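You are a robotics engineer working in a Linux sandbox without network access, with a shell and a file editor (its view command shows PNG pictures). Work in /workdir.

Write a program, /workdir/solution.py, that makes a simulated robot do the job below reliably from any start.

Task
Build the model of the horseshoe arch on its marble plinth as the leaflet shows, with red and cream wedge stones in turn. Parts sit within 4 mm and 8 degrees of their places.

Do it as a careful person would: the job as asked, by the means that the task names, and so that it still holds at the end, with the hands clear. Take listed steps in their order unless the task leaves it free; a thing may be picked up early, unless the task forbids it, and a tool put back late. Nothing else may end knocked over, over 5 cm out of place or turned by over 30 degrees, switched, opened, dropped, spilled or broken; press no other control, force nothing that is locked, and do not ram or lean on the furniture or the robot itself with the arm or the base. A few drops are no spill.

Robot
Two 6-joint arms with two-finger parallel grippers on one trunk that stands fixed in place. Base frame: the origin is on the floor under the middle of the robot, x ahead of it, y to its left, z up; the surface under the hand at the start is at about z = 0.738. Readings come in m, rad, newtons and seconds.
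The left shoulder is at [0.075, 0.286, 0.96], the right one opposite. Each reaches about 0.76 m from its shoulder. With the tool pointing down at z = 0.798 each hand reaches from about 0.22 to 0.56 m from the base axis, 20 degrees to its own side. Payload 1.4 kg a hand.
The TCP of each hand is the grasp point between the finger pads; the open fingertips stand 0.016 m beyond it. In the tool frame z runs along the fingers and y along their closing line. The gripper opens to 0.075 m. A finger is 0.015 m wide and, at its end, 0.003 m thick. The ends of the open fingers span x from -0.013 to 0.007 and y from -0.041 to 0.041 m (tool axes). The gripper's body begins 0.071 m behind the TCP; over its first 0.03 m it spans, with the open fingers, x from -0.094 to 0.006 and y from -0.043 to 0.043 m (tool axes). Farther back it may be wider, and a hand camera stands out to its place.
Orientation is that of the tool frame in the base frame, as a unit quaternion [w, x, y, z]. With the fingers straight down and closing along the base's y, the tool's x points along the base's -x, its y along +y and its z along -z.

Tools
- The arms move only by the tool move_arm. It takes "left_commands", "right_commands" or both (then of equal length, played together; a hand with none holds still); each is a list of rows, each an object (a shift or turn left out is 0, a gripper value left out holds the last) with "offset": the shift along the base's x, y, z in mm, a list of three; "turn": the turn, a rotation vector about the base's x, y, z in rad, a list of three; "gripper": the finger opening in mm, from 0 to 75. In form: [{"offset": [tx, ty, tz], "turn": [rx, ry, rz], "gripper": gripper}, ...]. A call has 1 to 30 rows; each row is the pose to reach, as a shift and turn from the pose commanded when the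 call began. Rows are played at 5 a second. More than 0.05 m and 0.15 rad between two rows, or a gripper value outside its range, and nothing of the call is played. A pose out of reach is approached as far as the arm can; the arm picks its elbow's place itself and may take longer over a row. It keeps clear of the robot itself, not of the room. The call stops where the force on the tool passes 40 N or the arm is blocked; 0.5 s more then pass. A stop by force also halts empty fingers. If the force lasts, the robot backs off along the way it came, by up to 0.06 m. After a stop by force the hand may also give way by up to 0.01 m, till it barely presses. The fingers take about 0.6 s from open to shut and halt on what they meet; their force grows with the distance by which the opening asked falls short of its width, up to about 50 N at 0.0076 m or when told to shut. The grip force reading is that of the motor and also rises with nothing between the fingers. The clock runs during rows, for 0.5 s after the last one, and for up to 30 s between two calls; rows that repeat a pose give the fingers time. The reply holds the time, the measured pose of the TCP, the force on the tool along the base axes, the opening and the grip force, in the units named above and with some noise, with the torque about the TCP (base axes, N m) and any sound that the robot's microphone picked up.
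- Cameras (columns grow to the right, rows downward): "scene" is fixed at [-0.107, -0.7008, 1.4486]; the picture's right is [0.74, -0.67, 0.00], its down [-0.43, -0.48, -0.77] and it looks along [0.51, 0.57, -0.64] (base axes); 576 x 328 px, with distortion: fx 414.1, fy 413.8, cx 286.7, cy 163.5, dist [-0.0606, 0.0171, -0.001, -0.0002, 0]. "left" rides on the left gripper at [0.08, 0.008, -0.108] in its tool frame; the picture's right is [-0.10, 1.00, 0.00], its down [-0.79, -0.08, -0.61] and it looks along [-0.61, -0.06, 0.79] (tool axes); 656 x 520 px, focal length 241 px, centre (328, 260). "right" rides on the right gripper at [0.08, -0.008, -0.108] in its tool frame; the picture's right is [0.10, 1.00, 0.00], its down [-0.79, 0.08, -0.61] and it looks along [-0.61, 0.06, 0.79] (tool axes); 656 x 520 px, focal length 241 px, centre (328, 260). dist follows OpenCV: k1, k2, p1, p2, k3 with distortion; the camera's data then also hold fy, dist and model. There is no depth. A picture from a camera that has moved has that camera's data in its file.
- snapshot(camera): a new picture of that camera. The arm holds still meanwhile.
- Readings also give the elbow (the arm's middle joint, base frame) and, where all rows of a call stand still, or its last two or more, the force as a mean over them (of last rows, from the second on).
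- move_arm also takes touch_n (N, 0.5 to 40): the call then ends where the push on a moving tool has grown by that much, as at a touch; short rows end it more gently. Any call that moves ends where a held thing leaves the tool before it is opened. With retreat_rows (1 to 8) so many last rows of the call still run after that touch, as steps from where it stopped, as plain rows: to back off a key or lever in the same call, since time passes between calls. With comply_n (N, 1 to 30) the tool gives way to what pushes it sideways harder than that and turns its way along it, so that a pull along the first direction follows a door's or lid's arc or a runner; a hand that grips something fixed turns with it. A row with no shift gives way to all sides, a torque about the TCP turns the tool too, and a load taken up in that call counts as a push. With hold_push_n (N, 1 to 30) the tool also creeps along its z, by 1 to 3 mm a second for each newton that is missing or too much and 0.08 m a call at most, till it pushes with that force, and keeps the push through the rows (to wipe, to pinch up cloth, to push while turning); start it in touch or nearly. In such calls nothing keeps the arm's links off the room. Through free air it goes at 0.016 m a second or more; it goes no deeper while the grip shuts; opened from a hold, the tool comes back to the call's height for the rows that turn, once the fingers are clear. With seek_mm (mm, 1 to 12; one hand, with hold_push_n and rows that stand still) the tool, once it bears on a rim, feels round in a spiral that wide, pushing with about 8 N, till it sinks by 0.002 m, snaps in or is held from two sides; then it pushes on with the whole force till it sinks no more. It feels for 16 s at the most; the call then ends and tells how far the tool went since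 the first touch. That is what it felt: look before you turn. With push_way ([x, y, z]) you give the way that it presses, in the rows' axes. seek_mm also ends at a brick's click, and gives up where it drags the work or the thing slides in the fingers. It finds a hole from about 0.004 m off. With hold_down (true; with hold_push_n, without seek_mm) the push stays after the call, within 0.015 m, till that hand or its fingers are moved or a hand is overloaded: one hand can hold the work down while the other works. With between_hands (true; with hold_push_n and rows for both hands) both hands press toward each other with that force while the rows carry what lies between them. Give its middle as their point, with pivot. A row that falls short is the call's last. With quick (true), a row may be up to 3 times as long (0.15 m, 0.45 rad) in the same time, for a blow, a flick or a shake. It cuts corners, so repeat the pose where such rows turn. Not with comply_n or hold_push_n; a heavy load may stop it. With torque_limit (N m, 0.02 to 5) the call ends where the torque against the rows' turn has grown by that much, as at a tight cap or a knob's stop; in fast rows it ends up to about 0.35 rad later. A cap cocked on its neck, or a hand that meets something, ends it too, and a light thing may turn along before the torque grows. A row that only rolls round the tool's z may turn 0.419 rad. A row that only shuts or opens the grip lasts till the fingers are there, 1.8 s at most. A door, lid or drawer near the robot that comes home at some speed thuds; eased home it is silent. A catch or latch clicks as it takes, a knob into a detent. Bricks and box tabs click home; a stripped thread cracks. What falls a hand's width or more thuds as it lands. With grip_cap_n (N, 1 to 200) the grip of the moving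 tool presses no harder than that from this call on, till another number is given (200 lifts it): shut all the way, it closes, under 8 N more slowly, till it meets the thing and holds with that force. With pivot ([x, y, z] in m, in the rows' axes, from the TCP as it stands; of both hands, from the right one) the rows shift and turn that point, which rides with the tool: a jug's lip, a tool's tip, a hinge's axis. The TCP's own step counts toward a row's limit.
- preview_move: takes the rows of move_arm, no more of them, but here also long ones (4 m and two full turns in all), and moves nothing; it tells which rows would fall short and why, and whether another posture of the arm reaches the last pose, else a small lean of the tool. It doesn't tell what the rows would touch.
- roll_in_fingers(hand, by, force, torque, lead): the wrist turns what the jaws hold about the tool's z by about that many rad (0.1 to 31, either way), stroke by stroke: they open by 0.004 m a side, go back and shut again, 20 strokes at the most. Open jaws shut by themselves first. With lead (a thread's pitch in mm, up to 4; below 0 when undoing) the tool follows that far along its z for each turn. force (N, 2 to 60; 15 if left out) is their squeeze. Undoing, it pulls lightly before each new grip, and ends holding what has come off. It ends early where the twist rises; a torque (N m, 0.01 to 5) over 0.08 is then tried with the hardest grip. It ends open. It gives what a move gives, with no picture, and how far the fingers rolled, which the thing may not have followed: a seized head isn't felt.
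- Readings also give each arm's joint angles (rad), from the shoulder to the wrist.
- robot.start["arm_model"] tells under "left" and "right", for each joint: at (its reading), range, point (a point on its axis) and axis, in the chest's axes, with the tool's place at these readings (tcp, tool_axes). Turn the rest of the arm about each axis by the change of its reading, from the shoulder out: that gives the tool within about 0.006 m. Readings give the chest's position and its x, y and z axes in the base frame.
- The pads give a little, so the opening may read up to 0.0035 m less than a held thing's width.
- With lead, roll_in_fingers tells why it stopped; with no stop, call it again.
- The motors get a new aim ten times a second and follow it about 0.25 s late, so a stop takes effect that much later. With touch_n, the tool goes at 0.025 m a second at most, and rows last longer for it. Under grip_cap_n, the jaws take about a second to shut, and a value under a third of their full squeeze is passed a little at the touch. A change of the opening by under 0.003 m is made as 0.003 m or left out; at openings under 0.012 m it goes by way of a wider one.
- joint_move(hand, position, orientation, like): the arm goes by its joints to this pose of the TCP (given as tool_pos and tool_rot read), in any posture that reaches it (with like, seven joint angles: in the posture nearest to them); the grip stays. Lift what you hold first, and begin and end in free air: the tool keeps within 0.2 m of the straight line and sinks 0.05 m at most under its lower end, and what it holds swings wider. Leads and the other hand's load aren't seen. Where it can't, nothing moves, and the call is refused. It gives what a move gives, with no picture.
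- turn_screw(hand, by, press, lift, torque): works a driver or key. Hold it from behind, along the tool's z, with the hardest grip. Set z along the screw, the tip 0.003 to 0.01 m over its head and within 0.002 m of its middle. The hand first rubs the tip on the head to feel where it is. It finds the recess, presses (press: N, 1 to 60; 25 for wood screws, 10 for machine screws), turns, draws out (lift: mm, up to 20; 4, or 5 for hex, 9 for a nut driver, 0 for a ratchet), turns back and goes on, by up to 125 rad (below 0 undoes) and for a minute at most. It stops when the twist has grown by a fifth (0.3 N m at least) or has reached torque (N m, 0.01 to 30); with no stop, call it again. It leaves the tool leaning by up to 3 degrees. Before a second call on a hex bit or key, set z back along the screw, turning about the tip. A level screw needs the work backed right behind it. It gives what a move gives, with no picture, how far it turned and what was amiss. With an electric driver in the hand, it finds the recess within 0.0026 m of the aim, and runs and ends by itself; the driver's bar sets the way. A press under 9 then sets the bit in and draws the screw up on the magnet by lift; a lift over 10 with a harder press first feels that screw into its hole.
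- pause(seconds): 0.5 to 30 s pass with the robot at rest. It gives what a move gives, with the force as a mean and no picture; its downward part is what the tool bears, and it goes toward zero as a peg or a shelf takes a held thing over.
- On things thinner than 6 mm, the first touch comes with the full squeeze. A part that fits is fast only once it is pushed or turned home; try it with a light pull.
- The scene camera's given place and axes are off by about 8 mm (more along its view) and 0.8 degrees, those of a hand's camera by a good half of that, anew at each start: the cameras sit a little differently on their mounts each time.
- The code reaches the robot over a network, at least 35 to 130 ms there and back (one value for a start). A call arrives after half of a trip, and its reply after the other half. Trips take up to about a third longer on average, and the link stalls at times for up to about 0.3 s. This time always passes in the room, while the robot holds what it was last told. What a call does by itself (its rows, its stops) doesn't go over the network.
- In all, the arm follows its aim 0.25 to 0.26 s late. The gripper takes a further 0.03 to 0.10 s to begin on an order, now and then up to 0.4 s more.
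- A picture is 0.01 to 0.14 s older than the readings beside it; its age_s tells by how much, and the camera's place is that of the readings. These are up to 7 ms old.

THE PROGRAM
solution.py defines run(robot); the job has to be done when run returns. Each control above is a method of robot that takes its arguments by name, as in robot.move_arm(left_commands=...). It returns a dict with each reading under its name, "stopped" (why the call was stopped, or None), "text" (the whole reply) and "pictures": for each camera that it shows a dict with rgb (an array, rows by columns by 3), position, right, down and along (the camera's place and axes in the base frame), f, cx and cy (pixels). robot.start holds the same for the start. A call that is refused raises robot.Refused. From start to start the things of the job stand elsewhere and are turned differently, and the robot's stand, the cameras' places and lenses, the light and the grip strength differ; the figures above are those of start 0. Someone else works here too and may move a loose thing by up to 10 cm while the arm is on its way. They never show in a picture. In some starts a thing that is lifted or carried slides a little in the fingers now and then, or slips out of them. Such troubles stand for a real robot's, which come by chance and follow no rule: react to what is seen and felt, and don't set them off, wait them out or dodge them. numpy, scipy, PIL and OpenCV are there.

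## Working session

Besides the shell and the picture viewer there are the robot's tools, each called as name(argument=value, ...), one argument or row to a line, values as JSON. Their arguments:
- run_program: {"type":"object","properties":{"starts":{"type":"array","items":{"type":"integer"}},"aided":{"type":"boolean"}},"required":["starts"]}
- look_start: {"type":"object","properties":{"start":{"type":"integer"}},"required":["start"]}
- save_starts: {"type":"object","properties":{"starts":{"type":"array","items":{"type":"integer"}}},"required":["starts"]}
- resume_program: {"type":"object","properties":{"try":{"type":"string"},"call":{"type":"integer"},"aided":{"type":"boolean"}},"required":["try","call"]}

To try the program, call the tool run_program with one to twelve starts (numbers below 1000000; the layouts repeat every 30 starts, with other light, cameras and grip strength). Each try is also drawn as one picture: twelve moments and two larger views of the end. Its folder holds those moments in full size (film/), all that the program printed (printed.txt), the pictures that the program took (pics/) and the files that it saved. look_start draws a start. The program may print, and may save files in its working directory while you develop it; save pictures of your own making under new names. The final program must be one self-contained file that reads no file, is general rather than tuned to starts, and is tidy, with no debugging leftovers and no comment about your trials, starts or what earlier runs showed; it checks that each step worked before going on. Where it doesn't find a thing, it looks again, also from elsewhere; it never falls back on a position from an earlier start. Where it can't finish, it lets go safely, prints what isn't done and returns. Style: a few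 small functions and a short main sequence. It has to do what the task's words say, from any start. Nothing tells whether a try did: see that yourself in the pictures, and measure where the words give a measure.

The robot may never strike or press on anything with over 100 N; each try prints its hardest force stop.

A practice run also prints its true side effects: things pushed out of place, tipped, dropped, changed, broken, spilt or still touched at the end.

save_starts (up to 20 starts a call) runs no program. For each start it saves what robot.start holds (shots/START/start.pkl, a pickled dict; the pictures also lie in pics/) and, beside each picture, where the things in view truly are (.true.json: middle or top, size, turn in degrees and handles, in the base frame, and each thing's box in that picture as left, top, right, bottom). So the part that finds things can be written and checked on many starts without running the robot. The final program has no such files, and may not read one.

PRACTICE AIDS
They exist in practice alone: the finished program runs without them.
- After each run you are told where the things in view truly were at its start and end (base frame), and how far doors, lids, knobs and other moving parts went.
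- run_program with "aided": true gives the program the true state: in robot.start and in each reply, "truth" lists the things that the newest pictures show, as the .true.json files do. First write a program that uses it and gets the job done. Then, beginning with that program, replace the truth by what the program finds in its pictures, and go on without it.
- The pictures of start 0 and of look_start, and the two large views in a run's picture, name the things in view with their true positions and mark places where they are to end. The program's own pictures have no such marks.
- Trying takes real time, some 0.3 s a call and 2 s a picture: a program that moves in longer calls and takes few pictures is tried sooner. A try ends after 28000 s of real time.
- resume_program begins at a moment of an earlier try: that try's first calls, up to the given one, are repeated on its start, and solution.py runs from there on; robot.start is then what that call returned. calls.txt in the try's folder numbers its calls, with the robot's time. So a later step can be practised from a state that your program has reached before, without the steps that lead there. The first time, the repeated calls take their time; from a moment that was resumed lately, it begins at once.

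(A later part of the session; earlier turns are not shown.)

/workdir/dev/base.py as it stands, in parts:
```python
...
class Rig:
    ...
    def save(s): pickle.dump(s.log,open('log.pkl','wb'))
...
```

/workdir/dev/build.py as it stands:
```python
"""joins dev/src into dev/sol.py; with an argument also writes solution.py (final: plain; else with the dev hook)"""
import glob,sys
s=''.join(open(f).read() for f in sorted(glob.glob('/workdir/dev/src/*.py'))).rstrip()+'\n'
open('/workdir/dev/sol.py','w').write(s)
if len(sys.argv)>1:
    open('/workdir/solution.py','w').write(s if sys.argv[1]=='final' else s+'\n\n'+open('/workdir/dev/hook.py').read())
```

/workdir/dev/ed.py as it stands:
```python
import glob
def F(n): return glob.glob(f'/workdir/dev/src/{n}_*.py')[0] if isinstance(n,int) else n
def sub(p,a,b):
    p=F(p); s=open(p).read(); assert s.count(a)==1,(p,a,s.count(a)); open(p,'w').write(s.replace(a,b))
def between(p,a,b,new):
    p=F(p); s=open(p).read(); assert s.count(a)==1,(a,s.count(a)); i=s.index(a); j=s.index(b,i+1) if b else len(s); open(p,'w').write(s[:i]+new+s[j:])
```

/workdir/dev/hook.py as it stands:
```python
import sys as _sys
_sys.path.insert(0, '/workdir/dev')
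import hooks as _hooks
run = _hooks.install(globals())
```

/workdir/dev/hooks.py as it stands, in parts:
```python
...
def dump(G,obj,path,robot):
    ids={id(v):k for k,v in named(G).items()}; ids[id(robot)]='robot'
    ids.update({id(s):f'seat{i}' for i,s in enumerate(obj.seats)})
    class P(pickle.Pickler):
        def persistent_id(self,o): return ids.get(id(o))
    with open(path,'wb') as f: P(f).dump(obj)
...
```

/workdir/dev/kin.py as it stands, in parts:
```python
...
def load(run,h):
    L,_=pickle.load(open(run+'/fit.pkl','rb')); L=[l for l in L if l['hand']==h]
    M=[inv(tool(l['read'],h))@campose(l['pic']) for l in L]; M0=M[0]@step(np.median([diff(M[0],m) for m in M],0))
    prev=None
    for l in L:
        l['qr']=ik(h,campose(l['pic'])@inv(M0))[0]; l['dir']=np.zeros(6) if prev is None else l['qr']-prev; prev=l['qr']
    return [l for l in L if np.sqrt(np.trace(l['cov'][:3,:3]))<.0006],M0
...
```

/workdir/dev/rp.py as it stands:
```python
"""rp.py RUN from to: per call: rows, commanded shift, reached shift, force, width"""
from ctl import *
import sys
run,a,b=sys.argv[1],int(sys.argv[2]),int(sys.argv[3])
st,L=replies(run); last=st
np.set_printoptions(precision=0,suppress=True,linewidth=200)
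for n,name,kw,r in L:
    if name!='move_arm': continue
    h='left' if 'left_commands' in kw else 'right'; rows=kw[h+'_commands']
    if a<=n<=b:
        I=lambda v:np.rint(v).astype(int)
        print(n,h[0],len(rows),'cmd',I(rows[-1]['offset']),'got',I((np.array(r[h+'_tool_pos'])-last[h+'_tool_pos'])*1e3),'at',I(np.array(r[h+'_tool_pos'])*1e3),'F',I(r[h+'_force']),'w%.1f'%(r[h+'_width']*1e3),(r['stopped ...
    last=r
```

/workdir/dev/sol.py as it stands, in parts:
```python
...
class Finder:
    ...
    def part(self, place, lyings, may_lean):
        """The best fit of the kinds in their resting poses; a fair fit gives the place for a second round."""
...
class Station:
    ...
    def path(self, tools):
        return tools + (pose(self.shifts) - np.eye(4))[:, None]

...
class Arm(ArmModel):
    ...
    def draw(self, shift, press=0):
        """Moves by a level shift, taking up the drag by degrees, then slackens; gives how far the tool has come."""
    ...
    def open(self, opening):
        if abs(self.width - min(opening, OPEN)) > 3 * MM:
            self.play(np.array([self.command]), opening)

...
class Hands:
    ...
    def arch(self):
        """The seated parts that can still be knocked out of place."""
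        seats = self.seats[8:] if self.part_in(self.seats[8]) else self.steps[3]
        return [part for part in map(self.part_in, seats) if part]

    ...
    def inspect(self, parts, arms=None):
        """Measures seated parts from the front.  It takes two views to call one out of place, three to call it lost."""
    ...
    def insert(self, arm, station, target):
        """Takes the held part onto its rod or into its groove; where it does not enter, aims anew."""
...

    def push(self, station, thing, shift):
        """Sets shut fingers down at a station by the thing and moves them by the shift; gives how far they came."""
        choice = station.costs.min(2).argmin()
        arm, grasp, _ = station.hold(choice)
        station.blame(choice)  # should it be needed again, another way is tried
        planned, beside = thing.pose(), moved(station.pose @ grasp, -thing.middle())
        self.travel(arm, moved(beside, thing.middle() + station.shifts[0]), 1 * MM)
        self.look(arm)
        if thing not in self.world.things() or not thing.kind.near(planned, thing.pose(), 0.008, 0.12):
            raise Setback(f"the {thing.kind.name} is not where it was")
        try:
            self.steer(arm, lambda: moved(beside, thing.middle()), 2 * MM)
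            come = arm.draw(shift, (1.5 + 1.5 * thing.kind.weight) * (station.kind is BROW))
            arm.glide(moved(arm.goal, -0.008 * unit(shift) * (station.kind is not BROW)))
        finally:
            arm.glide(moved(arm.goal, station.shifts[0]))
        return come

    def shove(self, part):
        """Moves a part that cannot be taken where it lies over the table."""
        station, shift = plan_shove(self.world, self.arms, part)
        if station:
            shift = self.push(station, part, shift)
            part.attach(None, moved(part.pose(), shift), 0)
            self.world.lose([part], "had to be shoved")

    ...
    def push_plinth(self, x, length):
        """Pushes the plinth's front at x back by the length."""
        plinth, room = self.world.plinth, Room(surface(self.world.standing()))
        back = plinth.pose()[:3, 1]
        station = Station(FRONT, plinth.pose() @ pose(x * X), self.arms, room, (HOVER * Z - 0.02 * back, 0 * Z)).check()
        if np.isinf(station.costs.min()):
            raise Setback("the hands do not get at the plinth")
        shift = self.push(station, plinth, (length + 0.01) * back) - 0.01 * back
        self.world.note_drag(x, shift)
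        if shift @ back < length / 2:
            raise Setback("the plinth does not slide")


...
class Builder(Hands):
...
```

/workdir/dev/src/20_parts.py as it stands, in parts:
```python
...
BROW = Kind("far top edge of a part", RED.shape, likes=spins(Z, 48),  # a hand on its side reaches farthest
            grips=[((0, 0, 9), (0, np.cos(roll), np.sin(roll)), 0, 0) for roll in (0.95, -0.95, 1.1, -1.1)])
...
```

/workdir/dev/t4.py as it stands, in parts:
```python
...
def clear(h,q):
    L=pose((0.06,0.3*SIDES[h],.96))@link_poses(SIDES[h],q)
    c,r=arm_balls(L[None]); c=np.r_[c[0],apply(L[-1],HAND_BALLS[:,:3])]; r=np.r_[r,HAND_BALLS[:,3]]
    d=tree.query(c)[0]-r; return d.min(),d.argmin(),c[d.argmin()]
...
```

```bash
cd /workdir; grep -v "look_at\|END" runs/053_start25/log.txt | cut -c1-260; cd dev;  python rp.py 053_start25 780 850 | cut -c1-120
```

```text
 770  1554    1  == advance
 770  1554    1  inspect [right] 
 772  1556    1    pic1 r off [ 1.2 -0.  -2.7] [-7.  8.  7.] w43.6 n18 mar 0.70/0.2 red 0.77/0.7 cre 0.93/0.9  
 772  1556    1    arch s8[-0.,-0.7,0.3]0m108 s9[0.5,-0.3,0.2]1m68 s10[-0.3,-1.6,0.5]1m81 s11[-0.5,-0.6,-0.5]0m90 s12[0.6,-1.4,0.,]0m81 s13[-0.3,-0.7,-0.9]1m89 s14[0.4,-1.3,-0.3]0m86 s15[0.,-0.7,-0.8]0m93 s16[-0.1,-1.3,-0.4]0m84 s17[0.4,-1.2,-0.9]1m76
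 772  1556    1  inspect [left] 
 775  1566    2    pic2 l off [-0.1 -0.7  1.3] [ 2. -0.  2.] w43.6 n18 mar 1.00/0.1 red 0.76/0.6 cre 0.57/0.7  
 775  1566    2    arch s8[-0.,-0.8,0.3]0m118 s9[0.4,-1.,,0.3]0m86 s10[-0.1,-1.,-0.,]0m75 s11[-0.3,-1.1,-0.4]0m83 s12[0.6,-0.8,-0.5]0m80 s13[-0.3,-1.2,-0.7]1m87 s14[0.4,-0.8,-1.,]1m85 s15[0.,-1.,-0.7]0m90 s16[0.5,-0.8,-1.6]3m90 s17[-0.,-1.2,-1.,]1m83
 775  1566    2  inspect 
 777  1568    3    pic3 l off [ 0.2 -0.3 -0.3] [-3.  2. -4.] w43.6 n18 mar 0.97/0.2 red 0.79/0.8 cre 0.95/0.5  
 777  1568    3    arch s8[-0.1,-0.8,0.3]0m122 s9[0.3,-0.6,0.3]0m93 s10[-0.4,-1.5,0.3]1m81 s11[-0.2,-0.9,-0.2]0m82 s12[-0.,-1.3,-0.,]1m83 s13[-0.3,-0.9,-0.6]1m94 s14[0.1,-1.3,-0.5]1m94 s15[-0.1,-1.,-0.9]0m96 s16[-0.2,-1.2,-0.7]0m82 s17[0.3,-1.2,-1.,]0m76
 777  1568    3  push_plinth 0.108 0.02093 
 777  1568    3   push St(front [472. -30. 738.]) marble[476.  78.] [31. -1.  0.] 
 780  1579    4    pic4 r off [-2.4  0.1  0.9] [-4.  1.  2.] w0.0 n18 mar 0.68/0.3 sha 0.71/0.7 foo 0.62/0.8 LOW capital[473.   6.] 
 782  1584    4    pic5 r off [-0.  -0.1  0.6] [-3.  0. -1.] w0.0 n18 mar 0.61/0.3 foo 0.70/0.8 sha 0.59/1.0 LOW capital[473.   6.] 
 797  1605    4    -> [31. -6.  0.]
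 797  1605    4  inspect 
 800  1616    5    pic6 l off [ 0.6 -0.6  0.4] [2. 4. 1.] w43.6 n18 mar 0.99/0.2 cre 0.91/0.5 red 0.65/0.8  
 800  1616    6    arch s8[-0.2,-0.7,0.3]0m120 s9[0.8,-0.6,0.3]0m81 s10[-0.8,-1.4,0.3]1m84 s11[-0.1,-0.9,-0.3]1m79 s12[-0.2,-1.2,-0.1]1m83 s13[-0.4,-0.9,-0.7]1m92 s14[-0.1,-1.2,-0.6]1m85 s15[-0.1,-0.9,-1.,]0m94 s16[-0.4,-1.1,-0.7]1m80 s17[-0.9,-1.1,-0.7]0m63
 800  1616    6  push_plinth -0.108 0.03477 
 800  1616    6   push St(front [482. 185. 738.]) marble[487.  77.] [45.  2.  0.] 
 802  1620    6    pic7 l off [-0.4 -2.2  2.3] [-1. -8.  1.] w0.0 n18 mar 0.53/0.3 sha 0.77/0.7 foo 0.59/0.8  
 804  1625    6    pic8 l off [-0.4  0.3 -0.1] [ 2. -4.  4.] w0.0 n18 mar 0.43/0.3 foo 0.64/0.8 sha 0.75/1.0  
 817  1645    6    -> [80. -6.  0.]
 817  1645    6  inspect 
 819  1649    7    pic9 l off [ 1.4 -1.1 -2.9] [ 3.  4. -2.] w0.0 n18 mar 1.04/0.1 red 0.53/0.6 cre 0.83/0.8  
 819  1649    7    arch s8[0.2,-0.7,0.4]0m120 s9[1.5,-1.2,0.5]0m89 s10[-1.3,-0.9,0.1]1m84 s11[0.4,-1.2,-0.3]0m88 s12[-1.,-0.7,-0.1]1m87 s13[-0.,-1.2,-0.9]0m85 s14[-0.1,-0.5,-1.6]1m78 s15[0.5,-1.,-0.7]0m93 s16[-0.4,-0.6,-1.6]2m86 s17[1.1,-0.9,-0.9]0m84
 819  1649    7  push_plinth 0.108 0.03651 
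 819  1649    7   push St(front [496. -32. 738.]) marble[511.  75.] [46. -6.  0.] 
 821  1653    7    pic10 l off [1.1 1.  0.6] [-4.  5.  5.] w0.0 n18 mar 0.65/0.3 sha 0.54/0.7 foo 0.67/0.8  
 823  1658    8    pic11 l off [-0.8 -0.1 -0.7] [ 3.  0. -1.] w0.0 n18 mar 0.62/0.2 foo 0.66/0.8 sha 0.78/1.0  
 835  1676    8    -> [ 60. -12.   0.]
 835  1676    8  inspect 
 837  1680    8    pic12 l off [ 1.7 -0.9 -3.3] [-1.  5. -1.] w0.0 n18 mar 0.93/0.2 cre 0.95/0.8 red 0.91/0.5  
 839  1683    9    pic13 l off [-0.1 -4.3 -2.3] [3. 2. 5.] w0.0 n18 mar 0.97/0.2 red 0.57/0.7 cre 0.81/0.6  
 842  1692   10    pic14 r off [-0.6 -2.8  0.9] [-2.  5.  2.] w0.0 n18 mar 0.82/0.5 red 0.93/0.8 cre 0.91/0.5 LOW shaft[530. 146.] 
 842  1692   10    arch s8[0.3,-1.2,0.5]0m98 s9[2.5,-0.8,0.6]0m75 s10[-1.3,-2.,,0.4]2m83 s11[0.9,-1.1,-0.3]0m90 s12[-0.5,-1.3,-0.1]1m80 s13[0.6,-0.9,-0.7]1m93 s14[-0.3,-1.,-1.1]0m82 s15[0.9,-0.8,-0.7]1m91 s16[-0.7,-1.,-0.9]0m85 s17[-0.5,-0.7,-0.9]1m52
 842  1692   10  push_plinth -0.108 0.03533 
 842  1692   10   push St(front [529. 181. 738.]) marble[535.  74.] [45.  2.  0.] 
 845  1702   10    pic15 l off [0.1 0.9 2. ] [-6. -4.  5.] w0.0 n18 mar 0.51/0.3 sha 0.67/0.7 foo 0.72/0.8 LOW capital[531. 145.] 
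 847  1707   11    pic16 l off [-0.8  0.3 -0.9] [ 3.  6. -3.] w0.0 n18 mar 0.42/0.3 foo 0.68/0.8 sha 0.71/1.0  
 859  1725   11    -> [46.  4.  0.]
 859  1725   11  inspect 
 861  1729   11    pic17 l off [ 1.2  1.  -2.8] [5. 6. 1.] w0.0 n18 mar 1.03/0.1 red 0.37/0.5 cre 0.83/0.8  
 861  1729   11    arch s8[0.2,-0.9,0.4]0m118 s9[2.8,-1.4,0.7]0m85 s10[-1.4,-1.2,0.1]1m81 s11[1.5,-1.5,-0.1]0m84 s12[0.,-0.9,-0.7]2m84 s13[0.6,-1.6,-1.1]1m84 s14[-0.,-1.,-1.2]0m96 s15[1.2,-1.3,-0.7]1m93 s16[-0.5,-1.,-1.3]1m93 s17[1.8,-1.2,-0.7]0m97
 861  1729   11  push_plinth 0.108 0.03054 
 861  1729   12   push St(front [542. -34. 738.]) marble[553.  73.] [40. -4.  0.] 
 864  1739   12    pic18 r off [-0.1 -0.3  0.8] [ 8.  4. -0.] w0.0 n18 mar 0.70/0.3 sha 0.78/0.7 foo 0.63/0.8 LOW capital[546.   2.] 
 866  1744   13    pic19 r off [0.1 0.7 0.6] [-0.  1. -3.] w0.0 n18 mar 0.64/0.3 foo 0.66/0.8 sha 0.68/1.0 LOW capital[546.   2.] 
 878  1762   13    -> [ 48. -14.   0.]
 878  1762   13  inspect 
 880  1765   13    pic20 r off [ 0.7 -1.2 -6.7] [-8.  9.  2.] w0.0 n18 mar 0.86/0.2 red 0.62/0.7 cre 0.81/0.4  
 882  1768   14    pic21 r off [-0.3 -2.3  0.8] [ 5. -0.  1.] w0.0 n18 mar 0.86/0.0 cre 0.70/0.7 red 0.63/0.8  
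 882  1768   14    arch s8[0.4,-1.3,0.6]0m109 s9[3.4,-1.,,0.6]1m91 s10[-1.4,-2.3,0.5]2m79 s11[1.6,-1.1,-0.5]1m83 s12[-0.4,-2.,-0.1]1m81 s13[1.2,-1.3,-0.8]2m83 s14[-0.1,-1.9,-0.7]1m90 s15[1.4,-1.3,-0.9]1m92 s16[-0.3,-1.7,-1.1]1m70 s17[0.9,-1.7,-0.7]1m69
 882  1768   14  PRINT Not in place: red wedge stone
781 r 21 cmd [ 20  -1 -41] got [ 22   0 -41] at [395 -25 778] F [ 0  0 -1] w0.0  
783 r 4 cmd [ 1 -1  1] got [ 1 -1  0] at [395 -26 778] F [0 1 0] w0.0  
784 r 4 cmd [12 -1  0] got [7 0 0] at [403 -26 778] F [-4 -1  1] w0.0  
785 r 4 cmd [10  0  2] got [ 1  0 -4] at [403 -26 774] F [-3  3  1] w0.0  
786 r 4 cmd [6 1 5] got [ 1  0 -1] at [404 -27 773] F [-8  0  2] w0.0  
787 r 4 cmd [7 0 5] got [0 0 0] at [405 -27 773] F [-7  3  0] w0.0  
788 r 4 cmd [6 0 5] got [ 0 -1 -1] at [405 -27 772] F [-11   0   1] w0.0  
789 r 4 cmd [6 0 5] got [0 0 0] at [405 -28 772] F [-13  -1   2] w0.0  
790 r 4 cmd [6 0 5] got [15 -3  6] at [420 -30 778] F [-7  0  1] w0.0  
791 r 4 cmd [ 7  0 -1] got [1 0 0] at [422 -31 779] F [-13  -3  -2] w0.0  
792 r 4 cmd [2 0 2] got [ 0  0 -1] at [422 -31 778] F [-10   1   2] w0.0  
793 r 4 cmd [2 0 2] got [0 0 0] at [422 -31 778] F [-9  3  0] w0.0  
794 r 4 cmd [2 0 2] got [4 0 1] at [426 -31 780] F [-7  4  0] w0.0  
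795 r 6 cmd [-35  -6 -30] got [-2 -1 -3] at [424 -32 777] F [ 1  3 -1] w0.0  
796 r 3 cmd [-9  2 -1] got [-6 -1 -1] at [417 -32 776] F [1 0 0] w0.0  
797 r 7 cmd [-19   0  40] got [-17   2  41] at [400 -30 817] F [ 1  1 -1] w0.0  
798 r 25 cmd [-215 -483  223] got [-217 -483  224] at [ 184 -514 1040] F [ 2  0 -1] w0.0  
799 l 18 cmd [ 173 -454  -20] got [ 173 -454  -18] at [ 368   44 1021] F [-1  6 -4] w43.6  
801 l 12 cmd [  19  136 -216] got [  20  135 -215] at [388 179 806] F [ 3 -3 -1] w0.0  
803 l 21 cmd [ 21   0 -40] got [ 20   2 -43] at [408 181 763] F [0 1 1] w0.0  
805 l 4 cmd [0 1 1] got [1 0 0] at [408 181 763] F [ 2 -1 -1] w0.0  
806 l 4 cmd [12  1  0] got [ 7  0 -1] at [415 181 763] F [-3  0  1] w0.0  
807 l 4 cmd [11 -1  2] got [ 0  2 -5] at [416 184 758] F [-2 -2 -1] w0.0  
808 l 4 cmd [ 9 -2  7] got [ 0  0 -1] at [416 184 756] F [-7  0  2] w0.0  
809 l 4 cmd [ 8 -2  7] got [1 0 0] at [417 184 756] F [-6 -5 -2] w0.0  
810 l 4 cmd [ 8 -2  7] got [0 0 0] at [417 184 756] F [-11  -2   1] w0.0  
811 l 4 cmd [ 8 -2  8] got [3 1 1] at [420 185 758] F [-11  -1   0] w0.0  
812 l 4 cmd [ 9 -1  6] got [7 1 3] at [427 185 761] F [-8 -3 -1] w0.0  
813 l 4 cmd [11  0  4] got [9 1 3] at [436 186 764] F [-10  -1   1] w0.0  
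814 l 4 cmd [11  0  3] got [ 53 -12  39] at [489 174 803] F [0 0 2] w0.0  
815 l 16 cmd [-7  4 -5] got [-2  2 -1] at [487 176 802] F [ 0  0 -1] w0.0  
816 l 2 cmd [-8 -2 -1] got [-6 -1  0] at [481 175 802] F [ 2 -1 -1] w0.0  
817 l 7 cmd [-20  -1  40] got [-19  -2  42] at [462 173 843] F [0 0 0] w0.0  
818 l 13 cmd [-64 -69 179] got [-64 -70 177] at [ 398  103 1020] F [ 0  1 -2] w0.0  
820 l 14 cmd [   8 -123 -218] got [   8 -121 -213] at [405 -18 806] F [-1  1  1] w0.0  
822 l 21 cmd [ 20  -3 -40] got [ 19  -3 -41] at [424 -21 765] F [ 1 -2 -1] w0.0  
824 l 4 cmd [1 1 1] got [1 0 1] at [425 -21 766] F [ 1 -1 -1] w0.0  
825 l 4 cmd [12 -2  0] got [ 8 -2  3] at [433 -23 768] F [ 2 -6 -2] w0.0  
826 l 4 cmd [11 -2  2] got [ 1  0 -5] at [433 -23 763] F [-7  4  0] w0.0  
827 l 4 cmd [ 8 -2  6] got [ 0  0 -2] at [434 -23 761] F [-5 -1  0] w0.0  
828 l 4 cmd [ 8 -2  7] got [0 0 0] at [434 -23 760] F [-7 -1  1] w0.0  
829 l 4 cmd [ 7 -2  7] got [0 0 0] at [434 -23 760] F [-9  0  0] w0.0  
830 l 4 cmd [ 7 -2  7] got [0 0 0] at [435 -23 760] F [-11   1   0] w0.0  
831 l 4 cmd [ 7 -1  7] got [17 -4  8] at [452 -27 768] F [-7  2 -2] w0.0  
832 l 6 cmd [16 -1 -1] got [32 -8 15] at [484 -35 783] F [ 1 -3 -3] w0.0  
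833 l 10 cmd [-16   1 -17] got [1 2 4] at [486 -33 787] F [ 0 -1  1] w0.0  
834 l 3 cmd [-9  0 -1] got [-9  0 -5] at [477 -33 782] F [ 2 -1  0] w0.0  
835 l 7 cmd [-20   3  40] got [-20   2  39] at [457 -31 822] F [ 1 -1  0] w0.0  
836 l 14 cmd [-57  57 198] got [-57  57 197] at [ 400   26 1019] F [ 2 -4  0] w0.0  
838 l 9 cmd [23 42 19] got [23 40 19] at [ 423   66 1038] F [ 1 -1  0] w0.0  
840 l 17 cmd [-229  431    0] got [-228  433    2] at [ 195  499 1040] F [-3 -2 -4] w0.0  
841 r 18 cmd [246 479  29] got [246 478  31] at [ 429  -36 1072] F [-4 -5 -4] w0.0  
843 r 18 cmd [-247 -479  -30] got [-246 -479  -30] at [ 184 -515 1042] F [ 5 -4  4] w0.0  
844 l 22 cmd [ 242 -323 -237] got [ 242 -322 -235] at [436 177 806] F [-1  1 -2] w0.0  
846 l 21 cmd [ 21   1 -40] got [ 19   0 -43] at [455 177 763] F [ 0  0 -1] w0.0  
848 l 4 cmd [0 1 1] got [1 1 1] at [456 178 763] F [ 0  0 -1] w0.0  
849 l 4 cmd [12  1  0] got [8 0 1] at [464 178 764] F [-3  0  1] w0.0  
850 l 4 cmd [11  0  2] got [ 1  1 -5] at [464 179 759] F [-4 -2  2] w0.0  
```

```bash
cd /workdir; python - <<'E'
from PIL import Image
im=Image.open('runs/051_start1044/film.png'); print(im.size)
im.crop((0,600,1280,1000)).save('tmp/a.png')
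E
ls runs/051_start1044/film; cat shots/1044/pics/*scene*.true.json | head -c 1500
```

```text
(1280, 1000)
00_0s.png
01_60s.png
02_105s.png
03_175s.png
04_291s.png
05_405s.png
06_629s.png
07_818s.png
08_1014s.png
09_1261s.png
10_1481s.png
11_1757s.pngcat: 'shots/1044/pics/*scene*.true.json': No such file or directory
```

View /workdir/tmp/a.png

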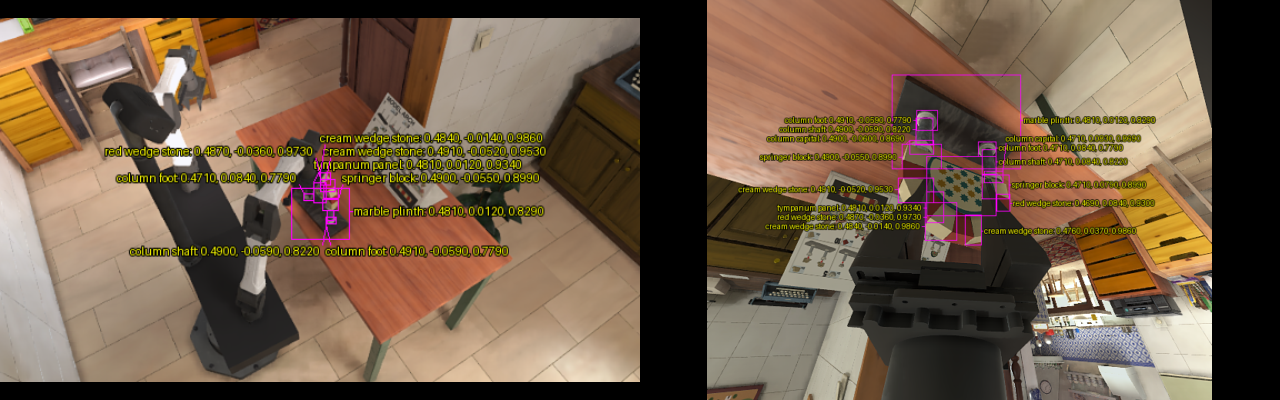

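```bash
cd /workdir/dev; export OMP_NUM_THREADS=1; cat > /tmp/e.py <<'E'
import sys; sys.path.insert(0,'/workdir/dev')
from ed import *
sub(60,"def push(self, station, thing, shift):","def push(self, station, thing, shift, press):")
sub(60,"come = arm.draw(shift, (1.5 + 1.5 * thing.kind.weight) * (station.kind is BROW))","come = arm.draw(shift, press)")
sub(60,"shift = self.push(station, part, shift)","shift = self.push(station, part, shift, (1.5 + 1.5 * part.kind.weight) * (station.kind is BROW))")
sub(60,"(length + 0.01) * back) - 0.01 * back","(length + 0.01) * back, 3) - 0.01 * back")
E
python /tmp/e.py; python build.py x
```

```text
(no output)
```

resume_program(
  try="051_start25",
  call=770,
  aided=true,
)

```text
start 25: the program ran to its end; ended at 1808 s after 140 calls; force stops 0; side effects: none; picture: runs/054_start25/film.png
truly, at the start (base frame, m): marble plinth middle [0.588, 0.063, 0.829], turned -92.0 degrees; column foot middle [0.644, 0.558, 0.757], turned 123.0 degrees; column shaft middle [0.503, 0.184, 0.784], turned 7.0 degrees; column capital middle [0.468, 0.248, 0.761], turned -1.0 degrees; springer block middle [0.69, 0.222, 0.767], turned -152.0 degrees; column foot middle [0.649, -0.333, 0.757], turned 179.0 degrees; column shaft middle [0.448, -0.262, 0.784], turned -156.0 degrees; column capital middle [0.557, -0.203, 0.761], turned 86.0 degrees; springer block middle [0.684, -0.067, 0.767], turned -167.0 degrees; tympanum panel middle [0.635, 0.409, 0.793], turned 159.0 degrees; red wedge stone middle [0.536, 0.329, 0.762], turned -90.0 degrees; cream wedge stone middle [0.577, -0.123, 0.762], turned -69.0 degrees; red wedge stone middle [0.7, 0.295, 0.762], turned -85.0 degrees; cream wedge stone middle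 [0.489, -0.099, 0.762], turned -70.0 degrees; red wedge stone middle [0.493, 0.036, 0.762], turned -82.0 degrees; cream wedge stone middle [0.559, 0.235, 0.762], turned -103.0 degrees
truly, at the end (base frame, m): marble plinth middle [0.567, 0.069, 0.829], turned -100.0 degrees; column foot middle [0.578, 0.14, 0.779], turned 68.0 degrees; column shaft middle [0.578, 0.14, 0.822], turned -6.0 degrees; column capital middle [0.578, 0.14, 0.869], turned -12.0 degrees; springer block middle [0.577, 0.136, 0.899], turned 80.0 degrees; column foot middle [0.554, -0.002, 0.779], turned -158.0 degrees; column shaft middle [0.554, -0.003, 0.822], turned -122.0 degrees; column capital middle [0.554, -0.002, 0.869], turned 104.0 degrees; springer block middle [0.555, 0.002, 0.899], turned -100.0 degrees; tympanum panel middle [0.565, 0.068, 0.933], turned 81.0 degrees; red wedge stone middle [0.577, 0.144, 0.93], turned -98.0 degrees; cream wedge stone middle [0.561, 0.042, 0.985], turned 80.0 degrees; red wedge stone middle [0.557, 0.02, 0.972], turned 80.0 degrees; cream wedge stone middle [0.57, 0.095, 0.985], turned 81.0 degrees; red wedge stone middle [0.574, 0.116, 0.972], turned 82.0 degrees; cream wedge stone middle [0.554, 0.003, 0.953], turned 80.0 degrees
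0 setbacks; calls 910 pics 24 cpu 17 MB 163 real 470; Not in place: red wedge stone, red wedge stone
```

```bash
cd /workdir; grep -v "look_at\|END\|pic\|inspect" runs/054_start25/log.txt | cut -c1-200; cd dev;  python rp.py 054_start25 784 850 | grep " [456] cmd" | cut -c1-80
```

```text
 770  1554    1  == advance
 772  1556    1    arch s8[-0.,-0.7,0.3]0m108 s9[0.5,-0.3,0.2]1m68 s10[-0.3,-1.6,0.5]1m81 s11[-0.5,-0.6,-0.5]0m90 s12[0.6,-1.4,0.,]0m81 s13[-0.3,-0.7,-0.9]1m89 s14[0.4,-1.3,-0.3]0m86 s15[0.,-0.7,-0.8]
 775  1566    3    arch s8[-0.,-0.8,0.3]0m118 s9[0.4,-1.,,0.3]1m88 s10[-0.2,-1.,,0.1]0m73 s11[-0.5,-1.1,-0.5]0m85 s12[0.6,-0.8,-0.5]1m74 s13[-0.4,-1.1,-0.7]0m86 s14[0.4,-1.,-0.9]0m89 s15[0.1,-1.,-0.8]
 777  1568    3    arch s8[-0.,-0.9,0.3]0m122 s9[0.2,-0.6,0.3]0m93 s10[-0.4,-1.6,0.3]1m81 s11[-0.3,-0.9,-0.3]0m85 s12[-0.1,-1.3,0.,]1m83 s13[-0.1,-1.1,-0.3]2m93 s14[0.1,-1.4,-0.3]2m95 s15[-0.1,-1.1,-0
 777  1568    3  push_plinth 0.108 0.0209 
 777  1568    3   push St(front [472. -30. 738.]) marble[476.  77.] [31. -1.  0.] 3 
 794  1601    4    -> [ 30. -10.  -0.]
 797  1611    6    arch s8[-0.1,-0.8,0.3]0m119 s9[0.7,-0.7,0.3]0m85 s10[-0.7,-1.4,0.3]1m83 s11[-0.3,-0.9,-0.3]0m83 s12[0.1,-1.2,-0.3]0m86 s13[-0.3,-0.9,-0.6]1m92 s14[0.,-1.2,-0.6]1m84 s15[-0.,-1.,-0.9
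 797  1611    6  push_plinth -0.108 0.03436 
 797  1611    6   push St(front [481. 184. 738.]) marble[487.  77.] [44.  2.  0.] 3 
 814  1640    7    -> [42.  3.  0.]
 816  1643    7    arch s8[-0.2,-0.7,0.3]0m119 s9[1.,-1.,,0.4]0m84 s10[-0.9,-1.,,0.1]1m86 s11[0.,-1.2,-0.3]1m79 s12[-0.4,-0.9,-0.2]1m88 s13[-0.4,-1.2,-0.8]1m92 s14[-0.2,-0.9,-0.9]1m95 s15[0.1,-1.,-0.8
 816  1643    7  push_plinth 0.108 0.0302 
 816  1643    7   push St(front [494. -31. 738.]) marble[504.  76.] [40. -4.  0.] 3 
 835  1674    8    -> [38. -5. -0.]
 839  1680   10    arch s8[-0.4,-0.9,0.4]0m110 s9[1.3,-0.7,0.4]1m91 s10[-1.6,-1.6,0.5]1m83 s11[0.,-1.,-0.4]1m87 s12[-0.9,-1.1,0.,]1m65 s13[-0.3,-1.1,-0.8]1m86 s14[-0.6,-1.2,-0.6]1m83 s15[-0.,-1.,-0.9]
 839  1680   10  push_plinth -0.108 0.03023 
 839  1680   10   push St(front [517. 184. 738.]) marble[520.  76.] [40.  1.  0.] 3 
 860  1715   11    -> [41. 10. -0.]
 862  1720   12    arch s8[-0.4,-0.7,0.4]0m123 s9[1.5,-1.1,0.6]0m88 s10[-2.1,-1.1,0.3]1m86 s11[0.2,-1.3,-0.3]1m89 s12[-1.,-1.,-0.2]1m89 s13[-0.,-1.3,-0.5]2m90 s14[-0.8,-1.1,-0.7]1m90 s15[0.2,-1.1,-0.7
 862  1720   12  push_plinth 0.108 0.03094 
 862  1720   12   push St(front [524. -32. 738.]) marble[535.  76.] [41. -4.  0.] 3 
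 883  1759   13    -> [ 39. -14.  -0.]
 887  1764   14    arch s8[-0.3,-1.4,0.7]0m117 s9[2.1,-1.1,0.6]0m92 s10[-2.4,-2.,,0.7]1m78 s11[0.3,-1.2,-0.5]1m77 s12[-1.1,-1.9,0.1]1m77 s13[-0.1,-1.4,-1.3]1m71 s14[-0.5,-1.8,-1.,]0m87 s15[0.1,-1.1,-1
 887  1764   14  push_plinth -0.108 0.02966 
 887  1764   14   push St(front [548. 183. 738.]) marble[551.  75.] [40.  1.  0.] 3 
 906  1802   16    -> [65. -2.  0.]
 910  1808   17    arch s8[-0.1,-1.1,0.6]0m117 s9[2.7,-1.8,0.8]0m86 s10[-3.,-1.1,0.3]1m78 s11[1.1,-2.,-0.1]1m84 s12[-1.5,-0.7,-0.5]1m83 s13[0.2,-1.7,-1.2]1m95 s14[-1.,-1.,-1.1]2m92 s15[1.1,-1.2,-0.8]1
 910  1808   17  PRINT Not in place: red wedge stone, red wedge stone
784 r 4 cmd [12 -1 -1] got [10 -5  1] at [400 -32 770] F [-1 -2  1] w0.0  
785 r 4 cmd [9 0 2] got [ 3  1 -1] at [403 -31 769] F [-4 -1  3] w0.0  
786 r 4 cmd [8 1 4] got [1 0 0] at [404 -31 770] F [-5  2  2] w0.0  
787 r 4 cmd [7 1 5] got [1 0 0] at [404 -31 770] F [-9  2  3] w0.0  
788 r 4 cmd [6 1 5] got [0 0 0] at [405 -31 770] F [-9  0  3] w0.0  
789 r 4 cmd [6 0 5] got [1 0 0] at [405 -32 770] F [-11   0   4] w0.0  
790 r 4 cmd [6 0 5] got [3 0 0] at [408 -32 770] F [-9  5  0] w0.0  
791 r 4 cmd [7 0 4] got [16 -3  4] at [424 -35 774] F [-7 -2  1] w0.0  
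792 r 6 cmd [-24  -8 -20] got [-2  0 -3] at [423 -35 772] F [ 1  2 -1] w0.0  
802 l 4 cmd [-11   4 -10] got [-7  3 -6] at [401 183 756] F [-2 -1  5] w0.0  
803 l 4 cmd [12  1 -1] got [8 1 0] at [409 184 756] F [ 0 -2  0] w0.0  
804 l 4 cmd [ 9 -2  5] got [ 6 -2  1] at [415 182 757] F [ 1 -2 -2] w0.0  
805 l 4 cmd [10 -1  3] got [ 1  0 -1] at [416 183 756] F [-6 -2  3] w0.0  
806 l 4 cmd [ 9 -3  7] got [0 0 0] at [416 182 756] F [-8 -1  4] w0.0  
807 l 4 cmd [ 9 -2  7] got [1 0 0] at [416 182 756] F [-9 -3  4] w0.0  
808 l 4 cmd [ 8 -2  7] got [0 0 0] at [417 182 756] F [-12  -2   4] w0.0  
809 l 4 cmd [ 8 -2  8] got [1 0 0] at [417 182 757] F [-10  -4   2] w0.0  
810 l 4 cmd [ 8 -2  8] got [7 1 2] at [425 183 759] F [-10  -2   0] w0.0  
811 l 4 cmd [11  0  4] got [25  0 12] at [450 183 771] F [-9  2  2] w0.0  
821 l 4 cmd [ -8   7 -14] got [-5  4 -8] at [418 -20 758] F [0 0 2] w0.0  
822 l 4 cmd [12 -1 -1] got [ 5 -2  0] at [423 -22 759] F [-4  2  4] w0.0  
823 l 4 cmd [ 8 -2  6] got [9 3 1] at [431 -20 759] F [ 1 -6 -1] w0.0  
824 l 4 cmd [10 -1  2] got [1 0 0] at [432 -20 759] F [-2 -4  1] w0.0  
825 l 4 cmd [ 8 -2  6] got [0 0 0] at [432 -20 759] F [-8  0  4] w0.0  
826 l 4 cmd [ 8 -2  6] got [1 0 0] at [433 -20 759] F [-8  0  3] w0.0  
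827 l 4 cmd [ 8 -1  6] got [0 0 0] at [433 -20 759] F [-10   0   3] w0.0  
828 l 4 cmd [ 7 -1  7] got [1 0 0] at [434 -20 759] F [-14   2   3] w0.0  
829 l 4 cmd [ 7 -1  7] got [13 -4  4] at [447 -24 763] F [-7  0 -1] w0.0  
830 l 4 cmd [13 -1  0] got [ 9 -3  2] at [456 -27 765] F [-8 -4  0] w0.0  
831 l 4 cmd [6 0 2] got [ 3 -2 -2] at [459 -29 763] F [-11   1   2] w0.0  
832 l 4 cmd [2 0 2] got [ 1 -1  0] at [460 -30 764] F [-10   0   0] w0.0  
838 l 4 cmd [45 41 32] got [43 41 31] at [ 419   87 1052] F [ 2 -5  1] w0.0  
844 l 4 cmd [-16   6 -14] got [-6  3 -6] at [437 182 756] F [ 1 -1  1] w0.0  
845 l 4 cmd [12  0  0] got [2 1 0] at [438 182 756] F [-7  1  5] w0.0  
846 l 4 cmd [12  1 12] got [11  3  4] at [450 185 760] F [0 0 0] w0.0  
847 l 4 cmd [12  0  1] got [ 1  1 -4] at [450 185 756] F [-7  2  5] w0.0  
848 l 4 cmd [12  1  9] got [1 0 0] at [451 185 756] F [-8  1  7] w0.0  
849 l 4 cmd [11  1 10] got [1 0 0] at [452 185 756] F [-9  2  8] w0.0  
850 l 4 cmd [11  1 10] got [0 0 0] at [452 186 757] F [-13   2   8] w0.0  
```

```bash
cd /workdir/dev; export OMP_NUM_THREADS=1; python - <<'E'
import json
c=json.load(open('cfg0.json')); c['states']=[['051_start25',770],['051_start1029',700]]
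c['patch']='''
def wait(self):
    for i in range(3):
        for j in range(2): self.robot.pause(seconds=30)
        self.looks.clear(); self.inspect(self.arch())
Builder.push_plinth_back=wait
'''
json.dump(c,open('cfg.json','w'))
E
```

```text
(no output)
```

resume_program(
  try="051_start25",
  call=770,
  aided=true,
)

```text
start 25: the program ran to its end; ended at 1757 s after 19 calls; force stops 0; side effects: none; picture: runs/055_start25/film.png
truly, at the start (base frame, m): marble plinth middle [0.588, 0.063, 0.829], turned -92.0 degrees; column foot middle [0.644, 0.558, 0.757], turned 123.0 degrees; column shaft middle [0.503, 0.184, 0.784], turned 7.0 degrees; column capital middle [0.468, 0.248, 0.761], turned -1.0 degrees; springer block middle [0.69, 0.222, 0.767], turned -152.0 degrees; column foot middle [0.649, -0.333, 0.757], turned 179.0 degrees; column shaft middle [0.448, -0.262, 0.784], turned -156.0 degrees; column capital middle [0.557, -0.203, 0.761], turned 86.0 degrees; springer block middle [0.684, -0.067, 0.767], turned -167.0 degrees; tympanum panel middle [0.635, 0.409, 0.793], turned 159.0 degrees; red wedge stone middle [0.536, 0.329, 0.762], turned -90.0 degrees; cream wedge stone middle [0.577, -0.123, 0.762], turned -69.0 degrees; red wedge stone middle [0.7, 0.295, 0.762], turned -85.0 degrees; cream wedge stone middle [0.489, -0.099, 0.762], turned -70.0 degrees; red wedge stone middle [0.493, 0.036, 0.762], turned -82.0 degrees; cream wedge stone middle [0.559, 0.235, 0.762], turned -103.0 degrees
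truly, at the end (base frame, m): marble plinth middle [0.468, 0.073, 0.829], turned -92.0 degrees; column foot middle [0.471, 0.145, 0.779], turned 75.0 degrees; column shaft middle [0.471, 0.145, 0.822], turned 2.0 degrees; column capital middle [0.471, 0.145, 0.869], turned -5.0 degrees; springer block middle [0.471, 0.141, 0.899], turned 87.0 degrees; column foot middle [0.465, 0.001, 0.779], turned -150.0 degrees; column shaft middle [0.465, 0.001, 0.822], turned -115.0 degrees; column capital middle [0.465, 0.001, 0.869], turned 111.0 degrees; springer block middle [0.466, 0.005, 0.899], turned -93.0 degrees; tympanum panel middle [0.468, 0.073, 0.933], turned 88.0 degrees; red wedge stone middle [0.47, 0.147, 0.93], turned -92.0 degrees; cream wedge stone middle [0.467, 0.047, 0.986], turned 88.0 degrees; red wedge stone middle [0.466, 0.025, 0.973], turned 88.0 degrees; cream wedge stone middle [0.469, 0.099, 0.986], turned 88.0 degrees; red wedge stone middle [0.47, 0.121, 0.973], turned 88.0 degrees; cream wedge stone middle [0.465, 0.009, 0.953], turned 87.0 degrees
0 setbacks; calls 789 pics 6 cpu 6 MB 146 real 101; Not in place: marble plinth
```

```bash
cd /workdir; grep -v "look_at\|END\|pic\|inspect" runs/055_start25/log.txt | cut -c1-200
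```

```text
 770  1554    1  == advance
 772  1556    2    arch s8[-0.,-0.7,0.3]0m108 s9[0.5,-0.3,0.2]1m68 s10[-0.3,-1.6,0.5]1m81 s11[-0.5,-0.6,-0.5]0m90 s12[0.6,-1.4,0.,]0m81 s13[-0.3,-0.7,-0.9]1m89 s14[0.4,-1.3,-0.3]0m87 s15[0.,-0.7,-0.8]
 775  1566    3    arch s8[0.,-0.8,0.3]0m119 s9[0.4,-1.,,0.4]0m87 s10[-0.4,-1.,,0.1]1m71 s11[-0.4,-1.1,-0.4]0m83 s12[0.7,-0.7,-0.6]0m72 s13[-0.3,-1.2,-0.7]0m84 s14[0.5,-0.9,-0.9]0m90 s15[0.,-1.,-0.8]0
 779  1629    4    arch s8[-0.1,-0.8,0.3]0m122 s9[0.3,-0.6,0.2]0m93 s10[-0.4,-1.5,0.3]1m84 s11[-0.2,-0.7,-0.4]0m87 s12[-0.1,-1.3,0.,]2m88 s13[-0.2,-0.9,-0.4]2m89 s14[0.,-1.3,-0.4]2m94 s15[-0.1,-0.9,-0
 783  1692    5    arch s8[-0.1,-0.9,0.3]0m122 s9[0.4,-0.7,0.3]0m94 s10[-0.4,-1.5,0.3]1m86 s11[-0.2,-0.9,-0.3]0m84 s12[0.,-1.3,-0.,]1m88 s13[-0.2,-1.,-0.4]2m93 s14[0.1,-1.3,-0.5]1m95 s15[-0.1,-1.,-0.8
 789  1757    6    arch s8[-0.1,-0.9,0.5]0m121 s9[0.4,-0.8,0.3]0m90 s10[-0.4,-1.7,0.3]1m84 s11[-0.3,-1.,-0.3]0m81 s12[-0.,-1.2,-0.1]1m75 s13[-0.2,-1.1,-0.4]2m83 s14[0.1,-1.3,-0.5]1m82 s15[-0.,-1.,-0.8
 789  1757    6  PRINT Not in place: marble plinth
```

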